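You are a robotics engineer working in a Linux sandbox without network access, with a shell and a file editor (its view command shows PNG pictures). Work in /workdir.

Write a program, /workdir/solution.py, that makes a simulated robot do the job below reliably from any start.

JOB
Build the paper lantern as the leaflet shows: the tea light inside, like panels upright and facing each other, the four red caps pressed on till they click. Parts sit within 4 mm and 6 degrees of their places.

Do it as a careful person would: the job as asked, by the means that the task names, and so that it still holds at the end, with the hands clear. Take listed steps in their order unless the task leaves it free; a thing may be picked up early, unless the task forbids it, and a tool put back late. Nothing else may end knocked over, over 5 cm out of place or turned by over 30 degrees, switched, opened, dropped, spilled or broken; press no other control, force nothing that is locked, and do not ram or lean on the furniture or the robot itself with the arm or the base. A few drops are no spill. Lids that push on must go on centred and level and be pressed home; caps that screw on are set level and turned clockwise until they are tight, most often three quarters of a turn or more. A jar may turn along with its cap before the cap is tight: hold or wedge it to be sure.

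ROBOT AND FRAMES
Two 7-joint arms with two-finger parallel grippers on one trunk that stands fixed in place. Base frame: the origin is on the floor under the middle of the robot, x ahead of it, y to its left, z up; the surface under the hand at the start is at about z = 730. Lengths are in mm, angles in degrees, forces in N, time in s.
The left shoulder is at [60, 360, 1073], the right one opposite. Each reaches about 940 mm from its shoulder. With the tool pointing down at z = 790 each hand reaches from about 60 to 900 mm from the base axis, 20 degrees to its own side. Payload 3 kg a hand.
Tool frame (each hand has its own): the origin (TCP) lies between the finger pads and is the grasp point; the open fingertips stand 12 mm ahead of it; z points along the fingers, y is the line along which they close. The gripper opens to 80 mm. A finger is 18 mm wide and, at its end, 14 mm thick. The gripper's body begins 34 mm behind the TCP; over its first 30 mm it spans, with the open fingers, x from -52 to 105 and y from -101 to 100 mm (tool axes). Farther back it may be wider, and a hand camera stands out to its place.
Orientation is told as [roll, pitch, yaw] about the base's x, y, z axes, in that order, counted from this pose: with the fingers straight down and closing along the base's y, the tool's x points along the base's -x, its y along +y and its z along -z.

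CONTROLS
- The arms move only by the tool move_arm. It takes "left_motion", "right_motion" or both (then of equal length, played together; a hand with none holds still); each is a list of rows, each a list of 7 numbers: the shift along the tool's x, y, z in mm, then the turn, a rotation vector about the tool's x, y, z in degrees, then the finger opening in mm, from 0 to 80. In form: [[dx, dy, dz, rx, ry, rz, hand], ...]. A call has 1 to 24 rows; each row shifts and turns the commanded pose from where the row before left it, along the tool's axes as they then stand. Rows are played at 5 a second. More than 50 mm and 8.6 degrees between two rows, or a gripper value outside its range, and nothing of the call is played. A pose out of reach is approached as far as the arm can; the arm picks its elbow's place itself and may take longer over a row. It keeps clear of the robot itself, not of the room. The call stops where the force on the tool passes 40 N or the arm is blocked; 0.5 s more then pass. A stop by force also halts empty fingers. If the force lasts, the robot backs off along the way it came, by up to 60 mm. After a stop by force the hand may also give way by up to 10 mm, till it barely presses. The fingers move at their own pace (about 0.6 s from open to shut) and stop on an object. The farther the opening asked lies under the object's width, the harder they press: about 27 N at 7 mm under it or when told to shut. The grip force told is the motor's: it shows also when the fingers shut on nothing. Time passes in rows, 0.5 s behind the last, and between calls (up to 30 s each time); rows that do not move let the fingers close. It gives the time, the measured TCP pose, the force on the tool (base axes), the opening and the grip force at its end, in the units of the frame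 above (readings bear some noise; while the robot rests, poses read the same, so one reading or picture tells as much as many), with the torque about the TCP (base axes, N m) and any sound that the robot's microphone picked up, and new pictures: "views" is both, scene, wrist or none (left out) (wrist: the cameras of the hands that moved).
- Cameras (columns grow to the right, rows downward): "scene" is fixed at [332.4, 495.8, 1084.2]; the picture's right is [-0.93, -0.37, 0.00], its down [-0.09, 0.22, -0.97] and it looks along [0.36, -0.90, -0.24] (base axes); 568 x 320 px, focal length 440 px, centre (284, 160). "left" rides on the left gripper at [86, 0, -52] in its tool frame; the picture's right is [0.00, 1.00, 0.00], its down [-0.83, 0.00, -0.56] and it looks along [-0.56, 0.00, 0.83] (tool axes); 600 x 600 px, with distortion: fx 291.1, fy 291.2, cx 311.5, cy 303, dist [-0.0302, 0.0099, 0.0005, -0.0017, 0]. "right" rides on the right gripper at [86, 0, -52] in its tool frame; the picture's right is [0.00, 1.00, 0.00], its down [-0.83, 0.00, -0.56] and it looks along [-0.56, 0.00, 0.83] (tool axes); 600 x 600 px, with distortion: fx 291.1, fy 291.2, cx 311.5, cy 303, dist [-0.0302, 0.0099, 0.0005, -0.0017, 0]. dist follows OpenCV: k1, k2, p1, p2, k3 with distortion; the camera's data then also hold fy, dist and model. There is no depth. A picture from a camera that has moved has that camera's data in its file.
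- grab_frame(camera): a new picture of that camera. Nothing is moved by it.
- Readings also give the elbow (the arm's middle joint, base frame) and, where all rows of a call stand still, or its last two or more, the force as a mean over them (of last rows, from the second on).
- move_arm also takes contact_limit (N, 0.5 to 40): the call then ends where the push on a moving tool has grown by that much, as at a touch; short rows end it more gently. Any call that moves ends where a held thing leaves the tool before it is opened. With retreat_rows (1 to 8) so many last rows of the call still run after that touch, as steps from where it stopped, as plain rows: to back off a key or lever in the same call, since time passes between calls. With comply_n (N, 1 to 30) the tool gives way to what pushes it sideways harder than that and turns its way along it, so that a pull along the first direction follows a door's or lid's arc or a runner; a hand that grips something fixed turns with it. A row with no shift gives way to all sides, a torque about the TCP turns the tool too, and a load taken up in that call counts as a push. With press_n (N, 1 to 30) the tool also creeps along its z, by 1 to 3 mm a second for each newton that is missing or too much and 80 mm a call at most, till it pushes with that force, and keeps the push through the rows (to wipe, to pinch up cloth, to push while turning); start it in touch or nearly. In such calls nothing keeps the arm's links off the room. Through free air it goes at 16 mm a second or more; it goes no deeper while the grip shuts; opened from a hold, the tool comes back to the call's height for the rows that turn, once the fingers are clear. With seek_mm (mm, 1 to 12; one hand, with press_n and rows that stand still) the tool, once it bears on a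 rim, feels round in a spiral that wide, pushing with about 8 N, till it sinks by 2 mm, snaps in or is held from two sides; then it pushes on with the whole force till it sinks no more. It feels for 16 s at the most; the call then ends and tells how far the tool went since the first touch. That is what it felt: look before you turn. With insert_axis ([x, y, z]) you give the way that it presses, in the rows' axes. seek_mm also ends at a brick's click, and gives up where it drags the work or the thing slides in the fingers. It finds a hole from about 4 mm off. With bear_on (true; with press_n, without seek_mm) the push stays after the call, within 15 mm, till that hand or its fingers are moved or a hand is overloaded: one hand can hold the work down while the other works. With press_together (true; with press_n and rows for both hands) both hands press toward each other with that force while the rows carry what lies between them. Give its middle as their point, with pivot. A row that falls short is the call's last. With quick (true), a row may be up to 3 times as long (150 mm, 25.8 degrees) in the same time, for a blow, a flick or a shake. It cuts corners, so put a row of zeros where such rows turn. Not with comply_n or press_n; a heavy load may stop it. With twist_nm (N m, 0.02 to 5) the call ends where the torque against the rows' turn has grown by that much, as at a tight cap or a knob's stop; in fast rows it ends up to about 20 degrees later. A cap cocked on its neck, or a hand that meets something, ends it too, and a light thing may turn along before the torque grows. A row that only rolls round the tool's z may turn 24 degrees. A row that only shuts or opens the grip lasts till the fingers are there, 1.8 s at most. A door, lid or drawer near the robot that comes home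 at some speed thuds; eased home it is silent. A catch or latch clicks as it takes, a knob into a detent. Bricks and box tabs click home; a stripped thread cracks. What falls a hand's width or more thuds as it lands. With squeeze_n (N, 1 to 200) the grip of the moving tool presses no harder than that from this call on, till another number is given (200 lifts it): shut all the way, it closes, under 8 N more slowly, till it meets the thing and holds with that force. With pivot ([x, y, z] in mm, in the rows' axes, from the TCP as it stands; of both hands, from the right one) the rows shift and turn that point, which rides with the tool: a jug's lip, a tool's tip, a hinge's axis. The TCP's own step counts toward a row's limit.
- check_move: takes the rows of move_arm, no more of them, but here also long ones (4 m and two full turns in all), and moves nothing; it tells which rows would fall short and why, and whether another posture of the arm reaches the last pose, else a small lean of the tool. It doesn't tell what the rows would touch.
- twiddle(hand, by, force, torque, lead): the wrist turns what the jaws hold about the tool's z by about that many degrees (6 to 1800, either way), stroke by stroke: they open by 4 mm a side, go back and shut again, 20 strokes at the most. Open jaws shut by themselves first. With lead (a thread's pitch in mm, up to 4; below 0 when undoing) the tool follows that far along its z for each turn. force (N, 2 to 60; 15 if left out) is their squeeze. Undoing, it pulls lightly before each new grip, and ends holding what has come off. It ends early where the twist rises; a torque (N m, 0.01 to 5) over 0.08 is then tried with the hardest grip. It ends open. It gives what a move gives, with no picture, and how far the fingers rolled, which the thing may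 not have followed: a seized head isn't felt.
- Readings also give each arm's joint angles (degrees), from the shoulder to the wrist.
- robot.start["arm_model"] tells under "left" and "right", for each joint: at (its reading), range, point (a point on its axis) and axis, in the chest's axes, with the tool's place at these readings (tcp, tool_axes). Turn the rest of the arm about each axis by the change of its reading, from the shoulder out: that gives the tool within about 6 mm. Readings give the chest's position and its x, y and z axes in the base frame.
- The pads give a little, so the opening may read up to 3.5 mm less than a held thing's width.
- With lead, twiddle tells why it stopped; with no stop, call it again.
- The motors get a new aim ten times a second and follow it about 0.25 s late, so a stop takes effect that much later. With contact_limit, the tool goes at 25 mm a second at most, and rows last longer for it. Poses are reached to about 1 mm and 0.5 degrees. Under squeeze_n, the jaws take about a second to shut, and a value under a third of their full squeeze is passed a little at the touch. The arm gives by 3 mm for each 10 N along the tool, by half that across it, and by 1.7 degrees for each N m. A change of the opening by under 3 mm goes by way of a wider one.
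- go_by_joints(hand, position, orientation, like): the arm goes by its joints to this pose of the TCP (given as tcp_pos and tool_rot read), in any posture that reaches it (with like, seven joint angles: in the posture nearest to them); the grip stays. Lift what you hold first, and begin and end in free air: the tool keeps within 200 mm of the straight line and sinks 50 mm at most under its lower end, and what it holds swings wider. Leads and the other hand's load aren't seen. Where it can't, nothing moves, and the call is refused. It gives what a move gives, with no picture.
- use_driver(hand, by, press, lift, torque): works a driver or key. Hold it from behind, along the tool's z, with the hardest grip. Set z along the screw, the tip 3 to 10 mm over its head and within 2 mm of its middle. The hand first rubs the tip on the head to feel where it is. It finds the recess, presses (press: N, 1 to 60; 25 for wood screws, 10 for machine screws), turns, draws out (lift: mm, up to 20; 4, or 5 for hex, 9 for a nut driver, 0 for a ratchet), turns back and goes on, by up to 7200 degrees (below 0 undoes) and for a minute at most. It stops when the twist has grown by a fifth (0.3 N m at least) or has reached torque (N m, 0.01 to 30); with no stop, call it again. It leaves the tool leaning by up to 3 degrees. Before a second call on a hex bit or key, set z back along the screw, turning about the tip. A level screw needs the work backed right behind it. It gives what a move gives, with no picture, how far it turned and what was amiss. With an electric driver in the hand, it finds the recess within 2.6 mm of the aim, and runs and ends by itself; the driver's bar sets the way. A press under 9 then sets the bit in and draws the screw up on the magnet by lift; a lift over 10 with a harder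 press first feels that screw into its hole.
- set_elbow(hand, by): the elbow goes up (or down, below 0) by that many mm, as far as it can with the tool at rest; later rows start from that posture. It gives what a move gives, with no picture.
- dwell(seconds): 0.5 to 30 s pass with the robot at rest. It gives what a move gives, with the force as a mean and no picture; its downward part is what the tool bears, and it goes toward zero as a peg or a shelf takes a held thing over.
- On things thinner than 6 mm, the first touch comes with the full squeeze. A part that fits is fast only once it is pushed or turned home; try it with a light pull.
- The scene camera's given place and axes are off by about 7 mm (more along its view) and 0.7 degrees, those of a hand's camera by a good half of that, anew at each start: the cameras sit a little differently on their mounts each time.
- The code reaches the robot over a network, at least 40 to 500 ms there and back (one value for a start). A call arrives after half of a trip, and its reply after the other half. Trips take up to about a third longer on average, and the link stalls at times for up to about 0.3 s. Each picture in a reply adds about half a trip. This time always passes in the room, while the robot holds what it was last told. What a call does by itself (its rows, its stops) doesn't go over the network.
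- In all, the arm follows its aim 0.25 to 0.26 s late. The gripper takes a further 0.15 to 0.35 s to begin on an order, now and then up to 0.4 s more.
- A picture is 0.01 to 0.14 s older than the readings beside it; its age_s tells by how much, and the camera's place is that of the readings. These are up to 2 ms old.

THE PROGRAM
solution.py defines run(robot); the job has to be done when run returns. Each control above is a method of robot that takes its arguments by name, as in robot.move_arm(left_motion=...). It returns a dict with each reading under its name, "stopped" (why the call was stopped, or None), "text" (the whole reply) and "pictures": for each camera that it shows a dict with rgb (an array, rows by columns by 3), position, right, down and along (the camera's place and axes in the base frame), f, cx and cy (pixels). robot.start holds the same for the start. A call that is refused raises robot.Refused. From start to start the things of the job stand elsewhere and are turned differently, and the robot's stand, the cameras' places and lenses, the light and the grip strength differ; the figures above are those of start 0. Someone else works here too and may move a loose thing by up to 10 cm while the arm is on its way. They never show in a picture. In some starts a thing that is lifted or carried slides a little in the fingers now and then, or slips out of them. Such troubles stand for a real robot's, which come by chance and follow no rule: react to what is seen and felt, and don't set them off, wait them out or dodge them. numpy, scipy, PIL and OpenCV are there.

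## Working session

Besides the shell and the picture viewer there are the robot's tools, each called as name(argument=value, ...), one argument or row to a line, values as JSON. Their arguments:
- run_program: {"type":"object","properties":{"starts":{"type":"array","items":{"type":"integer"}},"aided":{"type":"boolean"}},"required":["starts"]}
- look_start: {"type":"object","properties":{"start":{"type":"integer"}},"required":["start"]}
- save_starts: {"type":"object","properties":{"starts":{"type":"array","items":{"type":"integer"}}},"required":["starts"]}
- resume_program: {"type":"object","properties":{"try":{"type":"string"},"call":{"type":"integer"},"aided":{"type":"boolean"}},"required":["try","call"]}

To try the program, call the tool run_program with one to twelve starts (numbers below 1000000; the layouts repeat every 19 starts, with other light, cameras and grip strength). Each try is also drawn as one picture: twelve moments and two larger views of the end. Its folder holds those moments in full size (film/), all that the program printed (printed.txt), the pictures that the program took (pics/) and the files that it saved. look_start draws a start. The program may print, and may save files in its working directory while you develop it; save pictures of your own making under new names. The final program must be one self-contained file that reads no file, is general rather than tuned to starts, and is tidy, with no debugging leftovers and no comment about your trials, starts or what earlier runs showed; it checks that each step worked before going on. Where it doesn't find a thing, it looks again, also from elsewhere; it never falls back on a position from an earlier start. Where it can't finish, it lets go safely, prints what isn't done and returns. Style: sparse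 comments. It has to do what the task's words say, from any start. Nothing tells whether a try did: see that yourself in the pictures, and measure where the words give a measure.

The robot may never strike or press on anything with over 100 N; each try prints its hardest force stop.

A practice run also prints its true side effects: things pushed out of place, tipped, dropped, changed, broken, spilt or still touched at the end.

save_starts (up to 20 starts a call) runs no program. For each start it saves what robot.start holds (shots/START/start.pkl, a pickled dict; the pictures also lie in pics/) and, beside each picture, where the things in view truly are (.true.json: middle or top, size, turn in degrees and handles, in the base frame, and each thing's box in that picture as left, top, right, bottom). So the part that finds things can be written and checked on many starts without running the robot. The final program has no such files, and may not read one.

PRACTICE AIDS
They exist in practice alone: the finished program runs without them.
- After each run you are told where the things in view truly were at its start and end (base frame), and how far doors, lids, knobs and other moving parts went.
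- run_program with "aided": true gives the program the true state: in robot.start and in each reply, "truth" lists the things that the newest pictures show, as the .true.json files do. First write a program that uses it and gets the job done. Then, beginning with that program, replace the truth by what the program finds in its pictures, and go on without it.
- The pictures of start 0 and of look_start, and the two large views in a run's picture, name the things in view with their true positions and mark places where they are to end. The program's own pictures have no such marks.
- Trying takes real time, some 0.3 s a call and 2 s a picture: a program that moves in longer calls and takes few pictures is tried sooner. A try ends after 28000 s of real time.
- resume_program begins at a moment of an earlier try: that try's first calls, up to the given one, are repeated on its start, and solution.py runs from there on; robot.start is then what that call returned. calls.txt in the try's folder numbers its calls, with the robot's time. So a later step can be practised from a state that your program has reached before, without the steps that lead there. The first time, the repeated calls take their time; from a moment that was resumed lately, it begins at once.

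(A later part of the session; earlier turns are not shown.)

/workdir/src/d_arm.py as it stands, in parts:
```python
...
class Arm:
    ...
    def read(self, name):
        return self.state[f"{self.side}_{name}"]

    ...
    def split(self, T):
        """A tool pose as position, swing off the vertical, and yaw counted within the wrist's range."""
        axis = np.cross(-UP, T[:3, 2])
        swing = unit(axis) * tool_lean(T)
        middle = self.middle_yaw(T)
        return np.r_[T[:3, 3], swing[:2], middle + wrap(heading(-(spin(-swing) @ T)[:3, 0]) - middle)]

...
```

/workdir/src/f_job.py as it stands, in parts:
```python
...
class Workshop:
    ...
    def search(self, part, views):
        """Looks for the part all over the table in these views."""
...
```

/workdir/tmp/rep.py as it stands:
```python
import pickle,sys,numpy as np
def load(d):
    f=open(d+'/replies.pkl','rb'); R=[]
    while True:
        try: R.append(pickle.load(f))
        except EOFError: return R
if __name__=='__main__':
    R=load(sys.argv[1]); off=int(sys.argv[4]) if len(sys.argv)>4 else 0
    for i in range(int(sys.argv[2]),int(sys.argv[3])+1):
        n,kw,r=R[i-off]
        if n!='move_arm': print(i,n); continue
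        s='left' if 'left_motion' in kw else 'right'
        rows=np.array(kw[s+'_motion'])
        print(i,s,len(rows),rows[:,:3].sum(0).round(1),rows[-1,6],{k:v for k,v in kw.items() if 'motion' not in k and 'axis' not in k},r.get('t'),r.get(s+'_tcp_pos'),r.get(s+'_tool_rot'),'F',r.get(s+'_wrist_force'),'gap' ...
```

run_program(
  starts=[2,4,5,6,8,9,10,11,12,13,14,15],
)

```text
start 2: the program ran to its end; ended at 755 s after 485 calls; force stops 0; side effects: none; picture: runs/008_start2/film.png
truly, at the start (base frame, mm): battery tea light middle [516.0, -330.0, 757.0], turned -146.0 degrees; lantern post middle [597.0, -35.0, 813.0], turned -90.0 degrees; lantern post middle [649.0, -35.0, 813.0], turned -90.0 degrees; lantern post middle [701.0, -35.0, 813.0], turned -90.0 degrees; lantern post middle [753.0, -35.0, 813.0], turned -90.0 degrees; red blossom paper panel middle [581.0, 85.0, 793.0], turned -90.0 degrees; red blossom paper panel middle [697.0, 85.0, 793.0], turned -90.0 degrees; blue wave paper panel middle [639.0, 85.0, 793.0], turned -90.0 degrees; blue wave paper panel middle [755.0, 85.0, 793.0], turned -90.0 degrees; lantern top frame middle [675.0, -440.0, 755.0], turned -90.0 degrees; red lantern cap middle [555.0, -125.0, 748.0], turned -119.0 degrees; red lantern cap middle [746.0, -82.0, 748.0], turned -113.0 degrees; red lantern cap middle [607.0, -76.0, 748.0], turned -144.0 degrees; red lantern cap middle [631.0, -319.0, 748.0], turned 74.0 degrees; lantern base middle [705.0, -180.0, 755.0], turned -90.0 degrees; lantern board middle [772.0, -180.0, 744.0], turned -90.0 degrees
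truly, at the end (base frame, mm): battery tea light middle [705.0, -180.0, 783.0], turned -128.0 degrees; lantern post middle [653.0, -128.0, 819.0], turned -90.0 degrees; lantern post middle [757.0, -128.0, 819.0], turned -90.0 degrees; lantern post middle [757.0, -231.0, 819.0], turned -90.0 degrees; lantern post middle [653.0, -231.0, 819.0], turned -90.0 degrees; red blossom paper panel middle [757.0, -180.0, 819.0], turned -90.0 degrees; red blossom paper panel middle [653.0, -179.0, 819.0], turned -90.0 degrees; blue wave paper panel middle [705.0, -231.0, 819.0], turned 180.0 degrees; blue wave paper panel middle [706.0, -128.0, 819.0], turned 0.0 degrees; lantern top frame middle [705.0, -179.0, 879.0], turned 0.0 degrees; red lantern cap middle [757.0, -231.0, 893.0], turned -119.0 degrees; red lantern cap middle [653.0, -128.0, 893.0], turned -19.0 degrees; red lantern cap middle [653.0, -231.0, 893.0], turned 141.0 degrees; red lantern cap middle [757.0, -128.0, 893.0], turned 60.0 degrees

start 4: the program ran to its end; ended at 609 s after 434 calls; force stops 0; side effects: none; picture: runs/008_start4/film.png
truly, at the start (base frame, mm): battery tea light middle [571.0, -456.0, 757.0], turned -20.0 degrees; lantern post middle [597.0, -135.0, 813.0], turned -90.0 degrees; lantern post middle [649.0, -135.0, 813.0], turned -90.0 degrees; lantern post middle [701.0, -135.0, 813.0], turned -90.0 degrees; lantern post middle [753.0, -135.0, 813.0], turned -90.0 degrees; red blossom paper panel middle [581.0, -15.0, 793.0], turned -90.0 degrees; red blossom paper panel middle [697.0, -15.0, 793.0], turned -90.0 degrees; blue wave paper panel middle [639.0, -15.0, 793.0], turned -90.0 degrees; blue wave paper panel middle [755.0, -15.0, 793.0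], turned -90.0 degrees; lantern top frame middle [675.0, -540.0, 755.0], turned -90.0 degrees; red lantern cap middle [668.0, -447.0, 748.0], turned 67.0 degrees; red lantern cap middle [476.0, -340.0, 739.0], turned 25.0 degrees; red lantern cap middle [810.0, -133.0, 748.0], turned -63.0 degrees; red lantern cap middle [771.0, -92.0, 748.0], turned 95.0 degrees; lantern base middle [705.0, -280.0, 755.0], turned -90.0 degrees; lantern board middle [772.0, -280.0, 744.0], turned -90.0 degrees
truly, at the end (base frame, mm): battery tea light middle [706.0, -280.0, 783.0], turned -3.0 degrees; lantern post middle [653.0, -227.0, 819.0], turned -90.0 degrees; lantern post middle [757.0, -227.0, 819.0], turned -90.0 degrees; lantern post middle [653.0, -332.0, 819.0], turned -90.0 degrees; lantern post middle [757.0, -331.0, 819.0], turned -90.0 degrees; red blossom paper panel middle [757.0, -279.0, 819.0], turned -90.0 degrees; red blossom paper panel middle [653.0, -280.0, 819.0], turned -90.0 degrees; blue wave paper panel middle [706.0, -228.0, 819.0], turned 180.0 degrees; blue wave paper panel middle [705.0, -332.0, 819.0], turned -179.0 degrees; lantern top frame middle [705.0, -280.0, 879.0], turned 0.0 degrees; red lantern cap middle [653.0, -332.0, 893.0], turned 113.0 degrees; red lantern cap middle [757.0, -227.0, 893.0], turned 40.0 degrees; red lantern cap middle [653.0, -227.0, 893.0], turned -63.0 degrees; red lantern cap middle [757.0, -331.0, 893.0], turned 155.0 degrees

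start 5: the program ran to its end; ended at 711 s after 503 calls; force stops 0; side effects: none; picture: runs/008_start5/film.png
truly, at the start (base frame, mm): battery tea light middle [603.0, -179.0, 757.0], turned -76.0 degrees; lantern post middle [647.0, -85.0, 813.0], turned -90.0 degrees; lantern post middle [699.0, -85.0, 813.0], turned -90.0 degrees; lantern post middle [751.0, -85.0, 813.0], turned -90.0 degrees; lantern post middle [803.0, -85.0, 813.0], turned -90.0 degrees; red blossom paper panel middle [631.0, 35.0, 793.0], turned -90.0 degrees; red blossom paper panel middle [747.0, 35.0, 793.0], turned -90.0 degrees; blue wave paper panel middle [689.0, 35.0, 793.0], turned -90.0 degrees; blue wave paper panel middle [805.0, 35.0, 793.0], turned -90.0 degrees; lantern top frame middle [725.0, -490.0, 755.0], turned -90.0 degrees; red lantern cap middle [656.0, -309.0, 748.0], turned 146.0 degrees; red lantern cap middle [728.0, -134.0, 748.0], turned 16.0 degrees; red lantern cap middle [497.0, -196.0, 739.0], turned 95.0 degrees; red lantern cap middle [745.0, -372.0, 748.0], turned -115.0 degrees; lantern base middle [755.0, -230.0, 755.0], turned -90.0 degrees
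truly, at the end (base frame, mm): lantern post middle [703.0, -177.0, 819.0], turned -90.0 degrees; lantern post middle [703.0, -281.0, 819.0], turned -90.0 degrees; lantern post middle [807.0, -281.0, 819.0], turned -89.0 degrees; lantern post middle [807.0, -178.0, 819.0], turned -90.0 degrees; red blossom paper panel middle [807.0, -229.0, 819.0], turned -90.0 degrees; red blossom paper panel middle [703.0, -229.0, 819.0], turned -90.0 degrees; blue wave paper panel middle [755.0, -281.0, 819.0], turned 180.0 degrees; blue wave paper panel middle [755.0, -177.0, 819.0], turned 180.0 degrees; lantern top frame middle [754.0, -229.0, 879.0], turned 0.0 degrees; red lantern cap middle [703.0, -281.0, 893.0], turned 146.0 degrees; red lantern cap middle [807.0, -178.0, 893.0], turned -62.0 degrees; red lantern cap middle [807.0, -281.0, 893.0], turned 111.0 degrees; red lantern cap middle [703.0, -177.0, 893.0], turned -159.0 degrees

start 6: the program ran to its end; ended at 650 s after 450 calls; force stops 0; side effects: none; picture: runs/008_start6/film.png
truly, at the start (base frame, mm): battery tea light middle [517.0, 126.0, 757.0], turned -123.0 degrees; lantern post middle [597.0, -35.0, 813.0], turned -90.0 degrees; lantern post middle [649.0, -35.0, 813.0], turned -90.0 degrees; lantern post middle [701.0, -35.0, 813.0], turned -90.0 degrees; lantern post middle [753.0, -35.0, 813.0], turned -90.0 degrees; red blossom paper panel middle [581.0, 85.0, 793.0], turned -90.0 degrees; red blossom paper panel middle [697.0, 85.0, 793.0], turned -90.0 degrees; blue wave paper panel middle [639.0, 85.0, 793.0], turned -90.0 degrees; blue wave paper panel middle [755.0, 85.0, 793.0], turned -90.0 degrees; lantern top frame middle [675.0, -440.0, 755.0],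 turned -90.0 degrees; red lantern cap middle [460.0, -162.0, 739.0], turned 4.0 degrees; red lantern cap middle [548.0, -433.0, 748.0], turned 103.0 degrees; red lantern cap middle [652.0, -287.0, 748.0], turned -80.0 degrees; red lantern cap middle [537.0, -166.0, 748.0], turned 25.0 degrees; lantern base middle [705.0, -180.0, 755.0], turned -90.0 degrees; lantern board middle [772.0, -180.0, 744.0], turned -90.0 degrees
truly, at the end (base frame, mm): battery tea light middle [704.0, -180.0, 783.0], turned -109.0 degrees; lantern post middle [653.0, -127.0, 819.0], turned -90.0 degrees; lantern post middle [757.0, -127.0, 819.0], turned -90.0 degrees; lantern post middle [653.0, -231.0, 819.0], turned -90.0 degrees; lantern post middle [757.0, -232.0, 819.0], turned -90.0 degrees; red blossom paper panel middle [757.0, -179.0, 819.0], turned -90.0 degrees; red blossom paper panel middle [653.0, -179.0, 819.0], turned -90.0 degrees; blue wave paper panel middle [705.0, -232.0, 819.0], turned 180.0 degrees; blue wave paper panel middle [705.0, -128.0, 819.0], turned 0.0 degrees; lantern top frame middle [704.0, -179.0, 879.0], turned 0.0 degrees; red lantern cap middle [653.0, -127.0, 893.0], turned -11.0 degrees; red lantern cap middle [757.0, -232.0, 893.0], turned 132.0 degrees; red lantern cap middle [653.0, -231.0, 893.0], turned -154.0 degrees; red lantern cap middle [757.0, -127.0, 893.0], turned 41.0 degrees

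start 8: the program ran to its end; ended at 769 s after 557 calls; force stops 0; side effects: none; picture: runs/008_start8/film.png
truly, at the start (base frame, mm): battery tea light middle [746.0, -371.0, 757.0], turned -124.0 degrees; lantern post middle [647.0, -85.0, 813.0], turned -90.0 degrees; lantern post middle [699.0, -85.0, 813.0], turned -90.0 degrees; lantern post middle [751.0, -85.0, 813.0], turned -90.0 degrees; lantern post middle [803.0, -85.0, 813.0], turned -90.0 degrees; red blossom paper panel middle [631.0, 35.0, 793.0], turned -90.0 degrees; red blossom paper panel middle [747.0, 35.0, 793.0], turned -90.0 degrees; blue wave paper panel middle [689.0, 35.0, 793.0], turned -90.0 degrees; blue wave paper panel middle [805.0, 35.0, 793.0], turned -90.0 degrees; lantern top frame middle [725.0, -490.0, 755.0], turned -90.0 degrees; red lantern cap middle [848.0, -341.0, 748.0], turned 94.0 degrees; red lantern cap middle [867.0, -288.0, 748.0], turned 53.0 degrees; red lantern cap middle [576.0, -314.0, 748.0], turned 168.0 degrees; red lantern cap middle [605.0, -431.0, 748.0], turned 86.0 degrees; lantern base middle [755.0, -230.0, 755.0], turned -90.0 degrees; lantern board middle [822.0, -230.0, 744.0], turned -90.0 degrees
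truly, at the end (base frame, mm): lantern post middle [703.0, -178.0, 819.0], turned -90.0 degrees; lantern post middle [807.0, -178.0, 819.0], turned -90.0 degrees; lantern post middle [703.0, -282.0, 819.0], turned -90.0 degrees; lantern post middle [807.0, -282.0, 819.0], turned -90.0 degrees; red blossom paper panel middle [807.0, -230.0, 819.0], turned -90.0 degrees; red blossom paper panel middle [703.0, -230.0, 819.0], turned -89.0 degrees; blue wave paper panel middle [756.0, -282.0, 819.0], turned -180.0 degrees; blue wave paper panel middle [755.0, -178.0, 819.0], turned -180.0 degrees; lantern top frame middle [755.0, -230.0, 879.0], turned 0.0 degrees; red lantern cap middle [703.0, -178.0, 893.0], turned 109.0 degrees; red lantern cap middle [807.0, -178.0, 893.0], turned 68.0 degrees; red lantern cap middle [703.0, -282.0, 893.0], turned 166.0 degrees; red lantern cap middle [807.0, -282.0, 893.0], turned 85.0 degrees
the tea light is not where it was

start 9: the program ran to its end; ended at 672 s after 433 calls; force stops 0; side effects: none; picture: runs/008_start9/film.png
truly, at the start (base frame, mm): battery tea light middle [517.0, 128.0, 757.0], turned 31.0 degrees; lantern post middle [597.0, -35.0, 813.0], turned -90.0 degrees; lantern post middle [649.0, -35.0, 813.0], turned -90.0 degrees; lantern post middle [701.0, -35.0, 813.0], turned -90.0 degrees; lantern post middle [753.0, -35.0, 813.0], turned -90.0 degrees; red blossom paper panel middle [581.0, 85.0, 793.0], turned -90.0 degrees; red blossom paper panel middle [697.0, 85.0, 793.0], turned -90.0 degrees; blue wave paper panel middle [639.0, 85.0, 793.0], turned -90.0 degrees; blue wave paper panel middle [755.0, 85.0, 793.0], turned -90.0 degrees; lantern top frame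 middle [675.0, -440.0, 755.0], turned -90.0 degrees; red lantern cap middle [556.0, -22.0, 748.0], turned -106.0 degrees; red lantern cap middle [477.0, -105.0, 739.0], turned 0.0 degrees; red lantern cap middle [507.0, -145.0, 748.0], turned -143.0 degrees; red lantern cap middle [574.0, -230.0, 748.0], turned 14.0 degrees; lantern base middle [705.0, -180.0, 755.0], turned -90.0 degrees; lantern board middle [772.0, -180.0, 744.0], turned -90.0 degrees
truly, at the end (base frame, mm): battery tea light middle [705.0, -179.0, 783.0], turned 47.0 degrees; lantern post middle [653.0, -128.0, 819.0], turned -90.0 degrees; lantern post middle [757.0, -128.0, 819.0], turned -90.0 degrees; lantern post middle [653.0, -232.0, 819.0], turned -90.0 degrees; lantern post middle [757.0, -232.0, 819.0], turned -90.0 degrees; red blossom paper panel middle [757.0, -180.0, 819.0], turned -90.0 degrees; red blossom paper panel middle [653.0, -180.0, 819.0], turned -90.0 degrees; blue wave paper panel middle [706.0, -232.0, 819.0], turned 180.0 degrees; blue wave paper panel middle [705.0, -128.0, 819.0], turned 0.0 degrees; lantern top frame middle [705.0, -180.0, 879.0], turned 0.0 degrees; red lantern cap middle [653.0, -232.0, 893.0], turned -90.0 degrees; red lantern cap middle [653.0, -128.0, 893.0], turned -1.0 degrees; red lantern cap middle [757.0, -232.0, 892.0], turned -157.0 degrees; red lantern cap middle [757.0, -128.0, 893.0], turned 14.0 degrees

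start 10: the program ran to its end; ended at 646 s after 484 calls; force stops 0; side effects: none; picture: runs/008_start10/film.png
truly, at the start (base frame, mm): battery tea light middle [492.0, -13.0, 753.0], turned -41.0 degrees; lantern post middle [597.0, -35.0, 813.0], turned -90.0 degrees; lantern post middle [649.0, -35.0, 813.0], turned -90.0 degrees; lantern post middle [701.0, -35.0, 813.0], turned -90.0 degrees; lantern post middle [753.0, -35.0, 813.0], turned -90.0 degrees; red blossom paper panel middle [581.0, 85.0, 793.0], turned -90.0 degrees; red blossom paper panel middle [697.0, 85.0, 793.0], turned -90.0 degrees; blue wave paper panel middle [639.0, 85.0, 793.0], turned -90.0 degrees; blue wave paper panel middle [755.0, 85.0, 793.0], turned -90.0 degrees; lantern top frame middle [675.0, -440.0, 755.0], turned -90.0 degrees; red lantern cap middle [761.0, -291.0, 748.0], turned 157.0 degrees; red lantern cap middle [469.0, -125.0, 739.0], turned 47.0 degrees; red lantern cap middle [536.0, -163.0, 748.0], turned -40.0 degrees; red lantern cap middle [584.0, -357.0, 748.0], turned -60.0 degrees; lantern base middle [705.0, -180.0, 755.0], turned -90.0 degrees
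truly, at the end (base frame, mm): battery tea light middle [704.0, -180.0, 783.0], turned -67.0 degrees; lantern post middle [653.0, -128.0, 819.0], turned -90.0 degrees; lantern post middle [757.0, -128.0, 819.0], turned -90.0 degrees; lantern post middle [653.0, -232.0, 819.0], turned -90.0 degrees; lantern post middle [757.0, -232.0, 819.0], turned -90.0 degrees; red blossom paper panel middle [757.0, -179.0, 819.0], turned -90.0 degrees; red blossom paper panel middle [652.0, -179.0, 819.0], turned -90.0 degrees; blue wave paper panel middle [705.0, -232.0, 819.0], turned -180.0 degrees; blue wave paper panel middle [705.0, -128.0, 819.0], turned 0.0 degrees; lantern top frame middle [704.0, -180.0, 879.0], turned 0.0 degrees; red lantern cap middle [653.0, -232.0, 893.0], turned 96.0 degrees; red lantern cap middle [653.0, -128.0, 893.0], turned 33.0 degrees; red lantern cap middle [757.0, -232.0, 893.0], turned -55.0 degrees; red lantern cap middle [757.0, -128.0, 893.0], turned -45.0 degrees
the left arm was stopped on its way: it fell short

start 11: the program ran to its end; ended at 700 s after 422 calls; force stops 0; side effects: none; picture: runs/008_start11/film.png
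truly, at the start (base frame, mm): battery tea light middle [560.0, -235.0, 757.0], turned 31.0 degrees; lantern post middle [597.0, -35.0, 813.0], turned -90.0 degrees; lantern post middle [649.0, -35.0, 813.0], turned -90.0 degrees; lantern post middle [701.0, -35.0, 813.0], turned -90.0 degrees; lantern post middle [753.0, -35.0, 813.0], turned -90.0 degrees; red blossom paper panel middle [581.0, 85.0, 793.0], turned -90.0 degrees; red blossom paper panel middle [697.0, 85.0, 793.0], turned -90.0 degrees; blue wave paper panel middle [639.0, 85.0, 793.0], turned -90.0 degrees; blue wave paper panel middle [755.0, 85.0, 793.0], turned -90.0 degrees; lantern top frame middle [675.0, -440.0, 755.0], turned -90.0 degrees; red lantern cap middle [596.0, -164.0, 748.0], turned -32.0 degrees; red lantern cap middle [584.0, -480.0, 748.0], turned 26.0 degrees; red lantern cap middle [538.0, -375.0, 748.0], turned -145.0 degrees; red lantern cap middle [768.0, -360.0, 748.0], turned -125.0 degrees; lantern base middle [705.0, -180.0, 755.0], turned -90.0 degrees
truly, at the end (base frame, mm): battery tea light middle [704.0, -180.0, 783.0], turned 32.0 degrees; lantern post middle [653.0, -127.0, 819.0], turned -90.0 degrees; lantern post middle [757.0, -127.0, 819.0], turned -90.0 degrees; lantern post middle [653.0, -232.0, 819.0], turned -90.0 degrees; lantern post middle [757.0, -232.0, 819.0], turned -91.0 degrees; red blossom paper panel middle [757.0, -179.0, 819.0], turned -90.0 degrees; red blossom paper panel middle [653.0, -179.0, 819.0], turned -90.0 degrees; blue wave paper panel middle [705.0, -231.0, 819.0], turned -180.0 degrees; blue wave paper panel middle [705.0, -127.0, 819.0], turned 0.0 degrees; lantern top frame middle [705.0, -180.0, 879.0], turned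 0.0 degrees; red lantern cap middle [757.0, -127.0, 893.0], turned -16.0 degrees; red lantern cap middle [757.0, -232.0, 893.0], turned 26.0 degrees; red lantern cap middle [653.0, -127.0, 893.0], turned -131.0 degrees; red lantern cap middle [653.0, -232.0, 893.0], turned -109.0 degrees

start 12: the program ran to its end; ended at 920 s after 523 calls; force stops 0; side effects: none; picture: runs/008_start12/film.png
truly, at the start (base frame, mm): battery tea light middle [537.0, -39.0, 752.0], turned -2.0 degrees; lantern post middle [646.0, -85.0, 813.0], turned -90.0 degrees; lantern post middle [698.0, -85.0, 813.0], turned -90.0 degrees; lantern post middle [750.0, -85.0, 813.0], turned -90.0 degrees; lantern post middle [802.0, -85.0, 813.0], turned -90.0 degrees; red blossom paper panel middle [631.0, 35.0, 793.0], turned -90.0 degrees; red blossom paper panel middle [747.0, 35.0, 793.0], turned -90.0 degrees; blue wave paper panel middle [689.0, 35.0, 793.0], turned -90.0 degrees; blue wave paper panel middle [805.0, 35.0, 793.0], turned -90.0 degrees; lantern top frame middle [725.0, -490.0, 755.0], turned -90.0 degrees; red lantern cap middle [619.0, -419.0, 748.0], turned 175.0 degrees; red lantern cap middle [583.0, -392.0, 748.0], turned 33.0 degrees; red lantern cap middle [850.0, -353.0, 748.0], turned -46.0 degrees; red lantern cap middle [815.0, -530.0, 748.0], turned 102.0 degrees; lantern base middle [754.0, -230.0, 755.0], turned -90.0 degrees; lantern board middle [822.0, -230.0, 744.0], turned -90.0 degrees
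truly, at the end (base frame, mm): lantern post middle [703.0, -178.0, 819.0], turned -90.0 degrees; lantern post middle [807.0, -178.0, 819.0], turned -90.0 degrees; lantern post middle [703.0, -282.0, 819.0], turned -91.0 degrees; lantern post middle [807.0, -282.0, 819.0], turned -90.0 degrees; red blossom paper panel middle [807.0, -230.0, 819.0], turned -90.0 degrees; red blossom paper panel middle [703.0, -230.0, 819.0], turned -90.0 degrees; blue wave paper panel middle [755.0, -282.0, 819.0], turned 180.0 degrees; blue wave paper panel middle [755.0, -178.0, 819.0], turned -180.0 degrees; lantern top frame middle [754.0, -229.0, 879.0], turned 0.0 degrees; red lantern cap middle [807.0, -178.0, 893.0], turned -170.0 degrees; red lantern cap middle [703.0, -282.0, 893.0], turned 33.0 degrees; red lantern cap middle [807.0, -282.0, 893.0], turned -48.0 degrees; red lantern cap middle [703.0, -178.0, 893.0], turned 131.0 degrees

start 13: the program ran to its end; ended at 622 s after 431 calls; force stops 0; side effects: none; picture: runs/008_start13/film.png
truly, at the start (base frame, mm): battery tea light middle [513.0, 114.0, 757.0], turned -114.0 degrees; lantern post middle [597.0, -35.0, 813.0], turned -90.0 degrees; lantern post middle [649.0, -35.0, 813.0], turned -90.0 degrees; lantern post middle [701.0, -35.0, 813.0], turned -90.0 degrees; lantern post middle [753.0, -35.0, 813.0], turned -90.0 degrees; red blossom paper panel middle [581.0, 85.0, 793.0], turned -90.0 degrees; red blossom paper panel middle [697.0, 85.0, 793.0], turned -90.0 degrees; blue wave paper panel middle [639.0, 85.0, 793.0], turned -90.0 degrees; blue wave paper panel middle [755.0, 85.0, 793.0], turned -90.0 degrees; lantern top frame middle [675.0, -440.0, 755.0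], turned -90.0 degrees; red lantern cap middle [519.0, -184.0, 748.0], turned 44.0 degrees; red lantern cap middle [445.0, -197.0, 739.0], turned 168.0 degrees; red lantern cap middle [638.0, -283.0, 748.0], turned 121.0 degrees; red lantern cap middle [514.0, -269.0, 748.0], turned 152.0 degrees; lantern base middle [705.0, -180.0, 755.0], turned -90.0 degrees
truly, at the end (base frame, mm): battery tea light middle [704.0, -179.0, 783.0], turned -115.0 degrees; lantern post middle [652.0, -128.0, 819.0], turned -90.0 degrees; lantern post middle [756.0, -128.0, 819.0], turned -90.0 degrees; lantern post middle [653.0, -232.0, 819.0], turned -90.0 degrees; lantern post middle [757.0, -232.0, 819.0], turned -91.0 degrees; red blossom paper panel middle [756.0, -179.0, 819.0], turned -90.0 degrees; red blossom paper panel middle [652.0, -180.0, 819.0], turned -90.0 degrees; blue wave paper panel middle [705.0, -232.0, 819.0], turned 180.0 degrees; blue wave paper panel middle [704.0, -127.0, 819.0], turned 0.0 degrees; lantern top frame middle [705.0, -179.0, 879.0], turned 0.0 degrees; red lantern cap middle [756.0, -128.0, 893.0], turned 31.0 degrees; red lantern cap middle [652.0, -128.0, 893.0], turned 154.0 degrees; red lantern cap middle [653.0, -232.0, 893.0], turned 63.0 degrees; red lantern cap middle [757.0, -232.0, 893.0], turned 93.0 degrees

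start 14: the program ran to its end; ended at 649 s after 437 calls; force stops 0; side effects: none; picture: runs/008_start14/film.png
truly, at the start (base frame, mm): battery tea light middle [411.0, -31.0, 748.0], turned -77.0 degrees; lantern post middle [597.0, -35.0, 813.0], turned -90.0 degrees; lantern post middle [649.0, -35.0, 813.0], turned -90.0 degrees; lantern post middle [701.0, -35.0, 813.0], turned -90.0 degrees; lantern post middle [753.0, -35.0, 813.0], turned -90.0 degrees; red blossom paper panel middle [581.0, 85.0, 793.0], turned -90.0 degrees; red blossom paper panel middle [697.0, 85.0, 793.0], turned -90.0 degrees; blue wave paper panel middle [639.0, 85.0, 793.0], turned -90.0 degrees; blue wave paper panel middle [755.0, 85.0, 793.0], turned -90.0 degrees; lantern top frame middle [675.0, -440.0, 755.0], turned -90.0 degrees; red lantern cap middle [715.0, -346.0, 748.0], turned 156.0 degrees; red lantern cap middle [519.0, -126.0, 748.0], turned -81.0 degrees; red lantern cap middle [552.0, -96.0, 748.0], turned 172.0 degrees; red lantern cap middle [590.0, -118.0, 748.0], turned 17.0 degrees; lantern base middle [705.0, -180.0, 755.0], turned -90.0 degrees; lantern board middle [772.0, -180.0, 744.0], turned -90.0 degrees
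truly, at the end (base frame, mm): battery tea light middle [704.0, -180.0, 783.0], turned -106.0 degrees; lantern post middle [653.0, -127.0, 819.0], turned -90.0 degrees; lantern post middle [757.0, -127.0, 819.0], turned -90.0 degrees; lantern post middle [653.0, -232.0, 819.0], turned -90.0 degrees; lantern post middle [757.0, -231.0, 819.0], turned -90.0 degrees; red blossom paper panel middle [757.0, -179.0, 819.0], turned -90.0 degrees; red blossom paper panel middle [653.0, -179.0, 819.0], turned -90.0 degrees; blue wave paper panel middle [705.0, -231.0, 819.0], turned -180.0 degrees; blue wave paper panel middle [705.0, -128.0, 819.0], turned 0.0 degrees; lantern top frame middle [705.0, -180.0, 879.0], turned 0.0 degrees; red lantern cap middle [653.0, -232.0, 893.0], turned 111.0 degrees; red lantern cap middle [653.0, -127.0, 893.0], turned -97.0 degrees; red lantern cap middle [757.0, -231.0, 892.0], turned 156.0 degrees; red lantern cap middle [757.0, -127.0, 893.0], turned 34.0 degrees

start 15: the program ran to its end; ended at 667 s after 499 calls; force stops 0; side effects: none; picture: runs/008_start15/film.png
truly, at the start (base frame, mm): battery tea light middle [687.0, -324.0, 757.0], turned 60.0 degrees; lantern post middle [597.0, -35.0, 813.0], turned -90.0 degrees; lantern post middle [649.0, -35.0, 813.0], turned -90.0 degrees; lantern post middle [701.0, -35.0, 813.0], turned -90.0 degrees; lantern post middle [753.0, -35.0, 813.0], turned -90.0 degrees; red blossom paper panel middle [581.0, 85.0, 793.0], turned -90.0 degrees; red blossom paper panel middle [697.0, 85.0, 793.0], turned -90.0 degrees; blue wave paper panel middle [639.0, 85.0, 793.0], turned -90.0 degrees; blue wave paper panel middle [755.0, 85.0, 793.0],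 turned -90.0 degrees; lantern top frame middle [675.0, -440.0, 755.0], turned -90.0 degrees; red lantern cap middle [596.0, -265.0, 748.0], turned -179.0 degrees; red lantern cap middle [788.0, -441.0, 748.0], turned 10.0 degrees; red lantern cap middle [815.0, -126.0, 748.0], turned 23.0 degrees; red lantern cap middle [582.0, -109.0, 748.0], turned -177.0 degrees; lantern base middle [705.0, -180.0, 755.0], turned -90.0 degrees
truly, at the end (base frame, mm): lantern post middle [653.0, -128.0, 819.0], turned -90.0 degrees; lantern post middle [757.0, -128.0, 819.0], turned -90.0 degrees; lantern post middle [653.0, -231.0, 819.0], turned -89.0 degrees; lantern post middle [757.0, -231.0, 819.0], turned -89.0 degrees; red blossom paper panel middle [757.0, -180.0, 819.0], turned -90.0 degrees; red blossom paper panel middle [653.0, -179.0, 819.0], turned -90.0 degrees; blue wave paper panel middle [705.0, -232.0, 819.0], turned 180.0 degrees; blue wave paper panel middle [705.0, -128.0, 819.0], turned 0.0 degrees; lantern top frame middle [705.0, -180.0, 879.0], turned 0.0 degrees; red lantern cap middle [757.0, -231.0, 893.0], turned 119.0 degrees; red lantern cap middle [653.0, -231.0, 893.0], turned 24.0 degrees; red lantern cap middle [653.0, -128.0, 893.0], turned 37.0 degrees; red lantern cap middle [757.0, -128.0, 893.0], turned -163.0 degrees
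```

```bash
cd /workdir && cat > tmp/sum.py <<'E'
import sys,glob,re,numpy as np
for d in sorted(glob.glob('/workdir/runs/%s_*'%sys.argv[1]),key=lambda d:int(d.split('start')[1])):
    L=open(d+'/log.txt').read().splitlines(); out=[]; sounds=[]
    for l in L:
        w=l.split()
        if 'heard:' in l: sounds+=re.search(r'heard: ([a-z, ]*)',l).group(1).replace(',',' ').split()
        v=re.search(r'\(([-0-9. ]*)\)',l); v=np.array(v.group(1).split(),float) if v else None
        if 'TROUBLE' in l or 'sought' in l or 'Traceback' in l or 'Error' in l or 'stopped in' in l or 'out of reach' in l: out.append(l[:150])
        elif ' hold ' in l and (np.abs(v[[0,2]]).max()>2.5 or np.abs(v[3:]).max()>2.5 or float(w[-2])<.68): out.append(l)
        elif ' LEFT ' in l and (np.abs(v).max()>2.2): out.append(l)
    print('==',d.split('/')[-1],'picks',sum('gripped' in l for l in L),'aligns',sum('aligned' in l for l in L),' '.join(sounds),L[-1])
    for l in out[:int(sys.argv[2]) if len(sys.argv)>2 else 12]: print('    ',l)
E
python3 tmp/sum.py 008; grep -h "base seen" runs/008_start2/log.txt | cut -c1-90
```

```text
== 008_start2 picks 15 aligns 16 snap snap snap snap 485 755s end; cpu 92.73
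     155 267s hold post (-0.5 -0.0 16.7 -0.3 1.6 0.0) 0.38 0.60 19.00
     163 280s hold post (0.8 0.1 3.8 0.3 0.2 -0.0) 0.63 0.82 19.00
     216 356s hold blossom panel (1.6 0.0 11.2 0.0 0.4 -0.1) 0.62 0.93 2.60
     254 415s hold blossom panel (0.5 0.1 3.7 0.0 -0.4 -0.2) 0.71 0.87 2.90
== 008_start4 picks 14 aligns 14 snap snap snap snap 434 609s end; cpu 57.96
     60 109s hold tea light (0.0 0.6 -0.3 -0.2 0.6 -0.0) 0.61 0.61 34.60
     264 387s LEFT wave panel (-2.4 -1.2 -0.6 -0.0 0.7 -0.6) True
     369 531s hold cap (-0.6 -0.0 2.9 0.0 0.4 0.0) 0.33 0.86 16.50
== 008_start5 picks 16 aligns 16 snap snap snap snap 503 711s end; cpu 117.00
     63 111s hold tea light (-0.2 -0.4 0.1 0.3 0.1 0.0) 0.66 0.66 35.00
     325 482s hold wave panel (1.0 -0.3 -0.9 -0.1 -0.0 -0.4) 0.64 0.64 3.40
== 008_start6 picks 14 aligns 14 snap snap snap snap 450 650s end; cpu 67.16
     385 565s LEFT cap (0.8 0.4 0.2 2.8 0.2 -0.1) True
== 008_start8 picks 17 aligns 17 snap snap snap snap 557 769s end; cpu 64.67
     61 115s hold cap (2.1 -0.6 -3.0 0.0 -1.0 0.0) 0.62 0.85 16.90
     70 128s LEFT cap (3.2 -0.1 -0.1 0.2 0.2 -0.1) True
     94 159s TROUBLE the tea light is not where it was
     544 751s hold cap (2.9 -0.3 -2.4 0.0 -0.1 0.0) 0.74 0.74 17.00
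== 008_start9 picks 14 aligns 14 snap snap snap snap 433 672s end; cpu 55.04
== 008_start10 picks 15 aligns 15 snap snap snap snap 484 646s end; cpu 68.63
     62 112s hold tea light (-3.1 -0.4 5.2 0.2 -1.3 -0.0) 0.52 0.73 34.50
     229 316s TROUBLE the left arm was stopped on its way: it fell short
     237 327s hold blossom panel (-1.3 -0.1 5.3 -0.2 0.9 0.0) 0.66 0.87 3.30
     244 336s LEFT blossom panel (-0.9 0.1 -0.2 2.3 0.1 0.0) True
== 008_start11 picks 14 aligns 14 snap snap snap snap 422 700s end; cpu 62.27
== 008_start12 picks 16 aligns 17 snap snap snap snap 523 920s end; cpu 62.07
     87 179s hold tea light (0.6 0.1 -0.5 -0.0 -2.3 -0.0) 0.66 0.66 34.90
     287 527s   reply: right hand out of reach, approached as far as the arm can: row 15 (row 15: the arm would meet the robot's body; short by 2.0 mm and 
     288 528s   reply: stopped in row 2 (left hand): the arm was blocked (arm near the other arm); the commanded pose is now the measured one
     290 531s   reply: stopped in row 2 (left hand): the arm was blocked (arm near the other arm); the commanded pose is now the measured one
     292 534s   reply: stopped in row 2 (right hand): the arm was blocked (arm near the other arm); the commanded pose is now the measured one
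     294 537s   reply: stopped in row 4 (left hand): the arm was blocked (arm near the other arm); the commanded pose is now the measured one
     296 540s   reply: stopped in row 2 (right hand): the arm was blocked (arm near the other arm); the commanded pose is now the measured one
     313 568s   reply: right hand out of reach, approached as far as the arm can: row 15 (row 15: the arm would meet the robot's body; short by 4.0 mm and 
     314 571s   reply: stopped in row 7 (left hand): the arm was blocked (arm near the other arm); the commanded pose is now the measured one
     316 574s   reply: stopped in row 4 (left hand): the arm was blocked (arm near the other arm); the commanded pose is now the measured one
     318 577s   reply: stopped in row 4 (right hand): the arm was blocked (arm near the other arm); the commanded pose is now the measured one
     320 580s   reply: stopped in row 3 (right hand): the arm was blocked (arm near the other arm); the commanded pose is now the measured one
== 008_start13 picks 14 aligns 14 snap snap snap snap 431 622s end; cpu 68.91
== 008_start14 picks 14 aligns 14 snap snap snap snap 437 649s end; cpu 61.12
     60 117s hold tea light (-1.0 0.7 0.1 -0.2 -0.6 0.0) 0.63 0.63 35.20
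== 008_start15 picks 15 aligns 17 snap snap snap snap 499 667s end; cpu 68.63
     347 474s LEFT wave panel (0.6 2.4 -0.8 -0.6 -0.1 0.7) True
     402 555s sought (1.4 -0.8 11.4 0.3 -0.4 -1.0) [-0.10 0.20 10.20]
59 117s base seen (-0.1 0.2 0.0 0.0 0.0 -0.1) 0.72 88
85 167s base seen (-0.3 0.3 0.0 0.0 0.0 0.1) 0.89 77
107 202s base seen (0.0 0.0 0.0 0.0 0.0 0.0) 0.00 0
127 230s base seen (-0.0 0.0 0.0 0.0 0.0 0.0) 0.95 108
155 267s base seen (0.3 -0.2 0.0 0.0 0.0 0.1) 0.75 91
163 280s base seen (0.1 -0.0 0.0 0.0 0.0 0.0) 0.91 87
187 313s base seen (0.4 0.0 0.0 0.0 0.0 -0.0) 0.92 39
216 356s base seen (0.2 -0.1 0.0 0.0 0.0 0.1) 0.94 45
254 415s base seen (0.1 -0.2 0.0 0.0 0.0 0.0) 0.96 34
286 470s base seen (-0.1 -0.0 0.0 0.0 0.0 0.0) 0.97 32
324 531s base seen (-0.0 -0.1 0.0 0.0 0.0 -0.1) 0.80 21
363 588s base seen (0.0 0.1 0.0 0.0 0.0 -0.0) 0.19 5
388 624s base seen (0.1 -0.0 0.0 0.0 0.0 -0.1) 0.87 23
415 658s base seen (0.0 0.0 0.0 0.0 0.0 0.0) 0.00 0
446 697s base seen (0.2 0.0 0.0 0.0 0.0 0.1) 0.06 2
467 726s base seen (0.0 0.0 0.0 0.0 0.0 -0.0) 0.23 6
```

View /workdir/runs/008_start12/film.png

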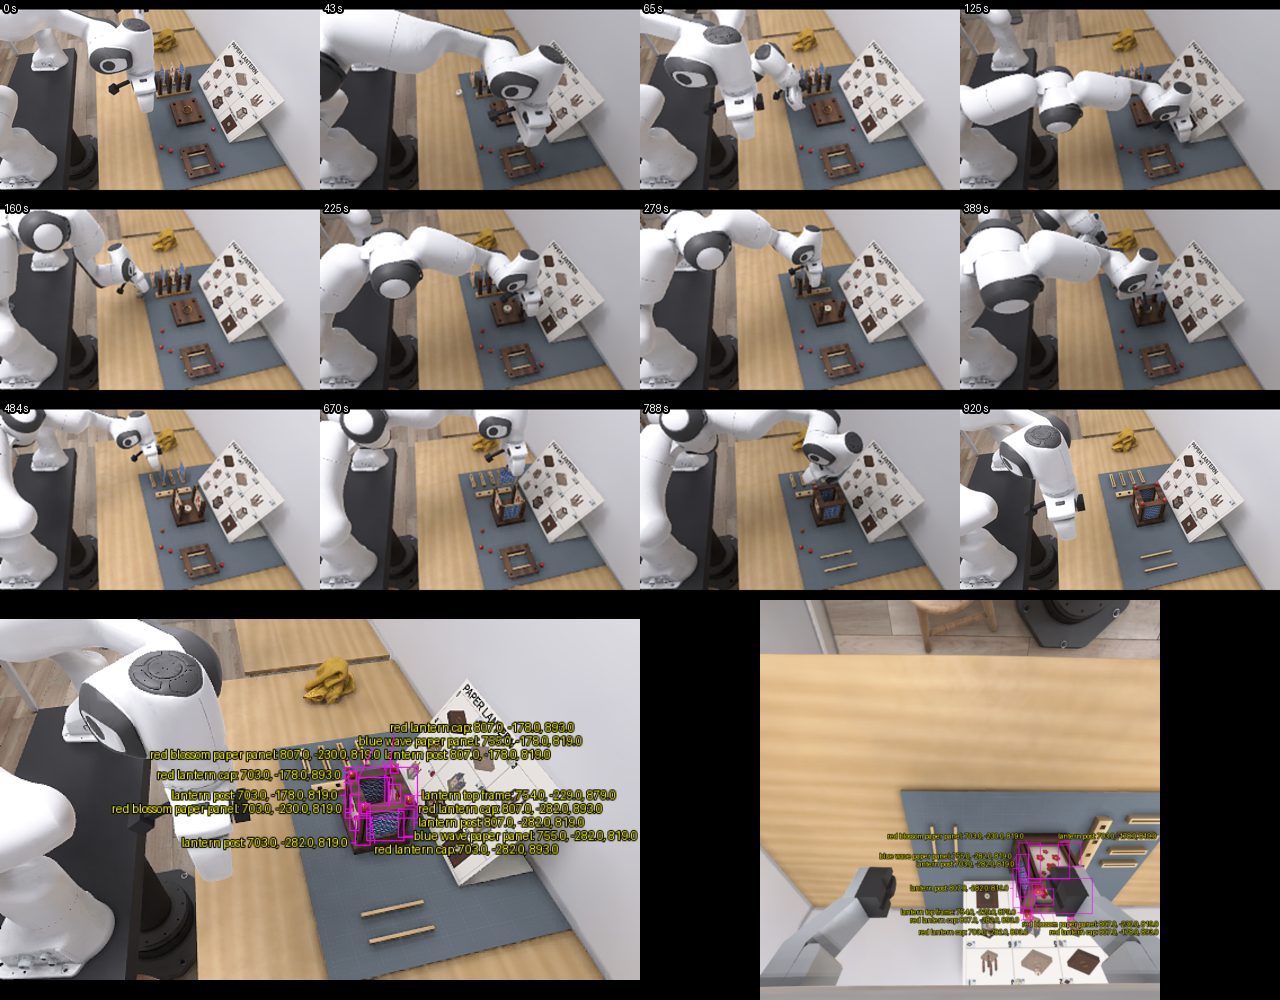

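```bash
cd /workdir && sed -n '/^2[6-9][0-9] /p;/^3[0-4][0-9] /p' runs/008_start12/log.txt | grep -v "base seen" | cut -c1-200 | head -40; python3 tmp/rep.py runs/008_start12 280 292 | cut -c1-200; echo; grep -B6 -A3 TROUBLE runs/008_start10/log.txt | cut -c1-250;  python3 tmp/rep.py runs/008_start10 222 236 | cut -c1-200; echo; sed -n '/^3[89][0-9] /p;/^4[01][0-9] /p' runs/008_start15/log.txt | grep -v "base seen" | cut -c1-200
```

```text
260 477s PICK wave panel right 2.45 (691.2 36.0 843.5 -0.0 2.1 89.8) 17 (754.5 -282.1 869.6 -0.0 -0.0 -0.3)
263 484s refit wave panel (-1.2 -0.1 -0.2 0.3 -0.1 -0.0) 0.87
270 497s gripped 3.30 [0.60 0.20 0.00] (0.2 -0.2 0.1 -0.2 -0.1 0.2)
274 505s   check: left hand would fall short: row 3 (row 3: the arm would meet the other arm; short by 36.0 mm and 3.0 degrees; no clear posture reaches the last pose from here; it does with the tool 
275 505s   check: left hand would fall short: row 3, 4 (row 3: the arm would meet the other arm; short by 47.0 mm and 4.0 degrees; no clear posture reaches the last pose from here; it does with the to
276 505s   check: left hand would fall short: row 3, 4 (row 3: the arm would meet the other arm; short by 93.0 mm and 8.0 degrees; no clear posture reaches the last pose from here; it does with the to
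277 505s   check: left hand would fall short: row 3, 4 (row 3: the arm would meet the other arm; short by 113.0 mm and 10.0 degrees; no clear posture reaches the last pose from here; it does with the 
281 512s hold wave panel (-0.7 -0.1 -0.6 -0.0 0.3 0.2) 0.83 0.83 3.30
285 519s aligned (-0.0 0.3 113.3 0.0 0.0 -0.3) [0.20 -0.30 1.30]
286 522s sunk (0.2 -0.0 92.3 0.0 0.0 -0.2) [-0.60 0.40 -1.40]
287 527s   reply: right hand out of reach, approached as far as the arm can: row 15 (row 15: the arm would meet the robot's body; short by 2.0 mm and 0.0 degrees)
288 528s   reply: stopped in row 2 (left hand): the arm was blocked (arm near the other arm); the commanded pose is now the measured one
289 530s sunk (0.8 -0.7 20.3 -0.1 0.0 -0.2) [-0.80 -0.20 0.60]
290 531s   reply: stopped in row 2 (left hand): the arm was blocked (arm near the other arm); the commanded pose is now the measured one
292 534s   reply: stopped in row 2 (right hand): the arm was blocked (arm near the other arm); the commanded pose is now the measured one
293 536s sunk (0.7 -0.9 17.0 0.0 0.1 -0.3) [-0.80 0.20 0.60]
294 537s   reply: stopped in row 4 (left hand): the arm was blocked (arm near the other arm); the commanded pose is now the measured one
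295 539s sunk (0.5 0.2 12.3 0.0 0.0 -0.2) [-0.60 0.60 -1.00]
296 540s   reply: stopped in row 2 (right hand): the arm was blocked (arm near the other arm); the commanded pose is now the measured one
297 542s sunk (0.5 0.3 11.8 0.0 0.0 -0.2) [-0.10 -0.20 -0.80]
300 546s hold wave panel (0.3 -0.0 0.0 0.0 -0.2 0.0) 0.84 0.84 3.30
311 561s aligned (-0.7 0.9 112.4 0.0 -0.2 -0.3) [-0.50 0.00 -0.10]
312 564s sunk (-1.0 0.9 91.6 0.0 -0.2 -0.3) [0.00 0.10 0.00]
313 568s   reply: right hand out of reach, approached as far as the arm can: row 15 (row 15: the arm would meet the robot's body; short by 4.0 mm and 0.0 degrees)
314 571s   reply: stopped in row 7 (left hand): the arm was blocked (arm near the other arm); the commanded pose is now the measured one
315 572s sunk (-0.2 -0.1 12.0 0.0 -0.2 -0.3) [0.80 0.00 0.00]
316 574s   reply: stopped in row 4 (left hand): the arm was blocked (arm near the other arm); the commanded pose is now the measured one
317 576s sunk (-0.3 0.4 8.7 -0.1 -0.2 -0.2) [0.70 -0.30 -0.30]
318 577s   reply: stopped in row 4 (right hand): the arm was blocked (arm near the other arm); the commanded pose is now the measured one
319 579s sunk (-0.3 0.6 3.4 0.0 -0.2 -0.2) [0.20 0.50 -0.10]
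320 580s   reply: stopped in row 3 (right hand): the arm was blocked (arm near the other arm); the commanded pose is now the measured one
321 582s sunk (-0.5 0.1 0.2 0.0 -0.1 -0.3) [-0.10 0.40 -0.60]
322 585s sunk (-0.0 0.3 0.1 0.0 -0.1 -0.2) [-1.30 0.10 5.60]
325 589s refit wave panel (-0.8 -0.5 -0.8 -0.1 0.4 -0.3) 0.80
325 589s LEFT wave panel (-1.2 -0.6 -0.8 -0.1 0.4 -0.3) True
328 595s PICK wave panel left 69.73 (807.3 35.8 843.5 -35.0 1.7 -89.6) 17 (629.6 35.2 843.6 -35.0 0.1 -90.1)
331 600s refit wave panel (-0.6 0.1 0.2 0.4 0.1 -0.2) 0.82
338 613s gripped 3.30 [0.50 0.60 -0.30] (-0.2 0.2 -0.5 0.2 0.4 0.0)
345 624s hold wave panel (-1.0 0.1 0.6 -0.1 -0.2 0.1) 0.82 0.82 3.30
348 629s aligned (-0.0 -0.2 14.8 -0.1 -0.1 0.0) [0.70 -0.70 -1.00]
280 grab_frame
281 grab_frame
282 check_move
283 right 2 [2.1 0.1 5.1] 0.0 {'comply_n': 5} 516.1 [753.8, -281.2, 1001.2] [-0.1, -0.3, 0.1] F [0.1, 0.3, -1.0] gap 3.3 37.9  
284 right 5 [ 0.  -0.4 19.2] 0.0 {'contact_limit': 3} 518.1 [753.6, -282.3, 981.4] [0.0, -0.3, -0.3] F [0.0, -0.8, -0.5] gap 3.3 38.0  
285 right 1 [-0.3  0.6 -0.6] 0.0 {'comply_n': 5} 519.2 [753.9, -281.4, 982.3] [0.0, -0.3, -0.4] F [0.2, -0.3, 1.3] gap 3.3 37.8  
286 right 10 [0. 0. 0.] 0.0 {'press_n': 5} 522.2 [754.1, -281.7, 961.3] [0.0, -0.3, -0.3] F [-0.6, 0.4, -1.4] gap 3.3 38.3  
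287 right 19 [ 0.5  0.  87.3] 0.0 {'contact_limit': 8, 'comply_n': 3} 526.7 [754.7, -282.0, 889.4] [0.0, -0.2, -0.3] F [-0.2, -0.7, -0.1] gap 3.3 37.7  
288 right 10 [0. 0. 0.] 0.0 {'press_n': 5} 527.9 [754.7, -282.2, 889.3] [-0.1, -0.3, -0.3] F [0.2, 0.0, 0.1] gap 3.3 38.2 stopped in row 2 (left hand): the arm was blocked (arm near  
289 right 3 [0. 0. 0.] 0.0 {} 529.5 [754.7, -282.1, 889.4] [0.0, -0.3, -0.3] F [-0.8, -0.2, 0.6] gap 3.3 38.1  
290 right 5 [ 0.1  0.  15.3] 0.0 {'contact_limit': 8, 'comply_n': 3} 531.0 [754.8, -282.6, 886.4] [0.0, -0.2, -0.4] F [0.2, -0.1, -0.6] gap 3.3 38.2 stopped in row 2 (left hand): the arm was blocked (
291 right 3 [0. 0. 0.] 0.0 {} 532.6 [754.8, -282.3, 886.4] [0.0, -0.2, -0.4] F [0.2, -0.2, 0.0] gap 3.3 37.9  
292 right 10 [0. 0. 0.] 0.0 {'press_n': 5} 533.9 [754.8, -282.6, 886.0] [0.0, -0.2, -0.4] F [0.1, -0.7, 0.4] gap 3.3 38.2 stopped in row 2 (right hand): the arm was blocked (arm near 

207 284s sunk (0.8 -0.4 0.3 -0.2 0.2 -0.0) [0.50 0.80 4.30]
210 287s refit blossom panel (0.1 -0.4 0.5 -0.5 -0.3 0.1) 0.90
210 287s LEFT blossom panel (-0.9 -0.3 0.5 -0.3 0.5 0.1) True
213 292s PICK blossom panel right 4.23 (583.3 84.8 843.6 -0.0 1.9 89.9) 17 (757.2 -180.5 869.6 0.0 0.0 90.2)
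216 296s refit blossom panel (0.1 -0.0 -0.2 0.2 -0.0 -0.3) 0.92
224 306s gripped 3.40 [-0.20 0.50 1.50] (0.2 -0.3 0.4 -0.3 -0.3 -0.4)
229 316s TROUBLE the left arm was stopped on its way: it fell short
237 327s base seen (0.0 0.0 0.0 0.0 0.0 -0.0) 0.00 0
237 327s hold blossom panel (-1.3 -0.1 5.3 -0.2 0.9 0.0) 0.66 0.87 3.30
240 330s aligned (-0.0 -0.2 14.6 0.2 0.2 -0.3) [0.40 0.00 -0.40]
222 right 1 [ 0.7 -0.8  1.3] 17.0 {'comply_n': 5} 303.8 [582.7, 84.2, 844.1] [1.9, -0.4, 89.9] F [-0.7, -0.8, 0.1] gap 17.2 0.1  
223 right 1 [-0.6 -0.5  0.7] 17.0 {'comply_n': 5} 304.6 [583.5, 84.6, 842.9] [1.9, -0.4, 89.9] F [0.3, -0.3, -0.7] gap 17.2 0.1  
224 right 3 [0. 0. 0.] 0.0 {} 306.1 [583.5, 84.6, 843.0] [2.4, -0.3, 89.9] F [-0.2, 0.5, 1.5] gap 3.4 23.9  
225 right 5 [ -0.1   1.  -25. ] 0.0 {} 307.7 [583.2, 84.1, 868.7] [2.4, -0.3, 89.9] F [-1.4, 0.0, 0.4] gap 3.4 24.0  
226 check_move
227 right 16 [ 263.9 -166.8 -140.6] 0.0 {} 311.5 [757.3, -180.2, 1002.5] [-0.2, 0.0, 89.9] F [-0.7, -0.5, 0.3] gap 3.4 24.0  
228 check_move
229 left 17 [-359.6 -362.2  116.5] 80.0 {} 315.6 [640.9, -61.3, 1072.0] [-0.1, -29.5, -44.7] F [-0.9, -0.1, 0.3] gap 80.3 0.0  
230 check_move
231 left 15 [ 375.9  341.8 -138.2] 80.0 {} 319.3 [411.0, 431.7, 1074.1] [-0.1, -0.5, 0.0] F [0.1, -0.1, 0.6] gap 80.3 0.0  
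232 check_move
233 right 16 [-264.9  178.1  132.6] 0.0 {} 323.1 [575.9, 83.5, 870.1] [-0.2, 0.3, 90.2] F [0.4, -0.7, 0.2] gap 3.3 24.2  
234 check_move
235 left 16 [ 151.6 -349.3  113.1] 80.0 {} 327.2 [377.0, 80.4, 900.7] [0.1, -44.9, -0.2] F [0.8, 1.0, 0.5] gap 80.3 0.1  
236 grab_frame

382 517s gripped 17.20 [-0.20 -0.10 -0.40] (0.2 -0.1 0.3 0.0 0.1 -0.0)
386 522s hold cap (2.3 -0.0 -1.8 0.0 -0.3 0.0) 0.84 0.84 17.20
394 529s aligned (0.4 0.3 12.3 0.1 -0.1 -0.0) [0.00 0.40 0.50]
395 532s sunk (0.8 0.6 11.8 0.1 -0.1 -0.0) [-0.90 -0.80 6.40]
397 533s hold cap (0.3 0.0 -0.2 0.0 -0.2 0.0) 0.83 0.83 17.20
400 535s aligned (-0.3 -0.1 12.1 0.1 -0.3 -0.0) [-0.70 -0.30 -0.60]
401 538s sunk (0.6 -0.4 11.7 0.1 -0.3 -0.0) [-1.00 -0.30 4.80]
402 555s   reply: the right tool went since the first touch: [1.0, -0.5, -0.1]
402 555s sought (1.4 -0.8 11.4 0.3 -0.4 -1.0) [-0.10 0.20 10.20]
403 557s sunk (1.6 -0.7 11.5 0.1 -0.3 -0.2) [-0.60 0.10 4.80]
408 563s hold cap (-2.1 0.1 1.1 0.0 -0.1 0.0) 0.80 0.80 16.80
410 565s aligned (-0.1 0.1 11.8 0.0 0.2 -0.2) [-0.20 0.10 0.00]
411 568s   reply: heard: snap
411 568s sunk (-0.3 0.8 1.7 0.0 0.3 -0.2) [-1.30 -0.50 4.60]
415 572s refit cap (0.3 -0.1 0.5 -0.2 0.0 -0.0) 0.98
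415 572s LEFT cap (0.3 -0.2 0.5 -0.1 0.1 -0.0) True
418 577s PICK cap right 7.73 (582.5 -109.0 753.5 -0.6 -4.5 0.7) 30.40 (757.9 -127.7 897.4 1.3 -4.8 15.0)
```

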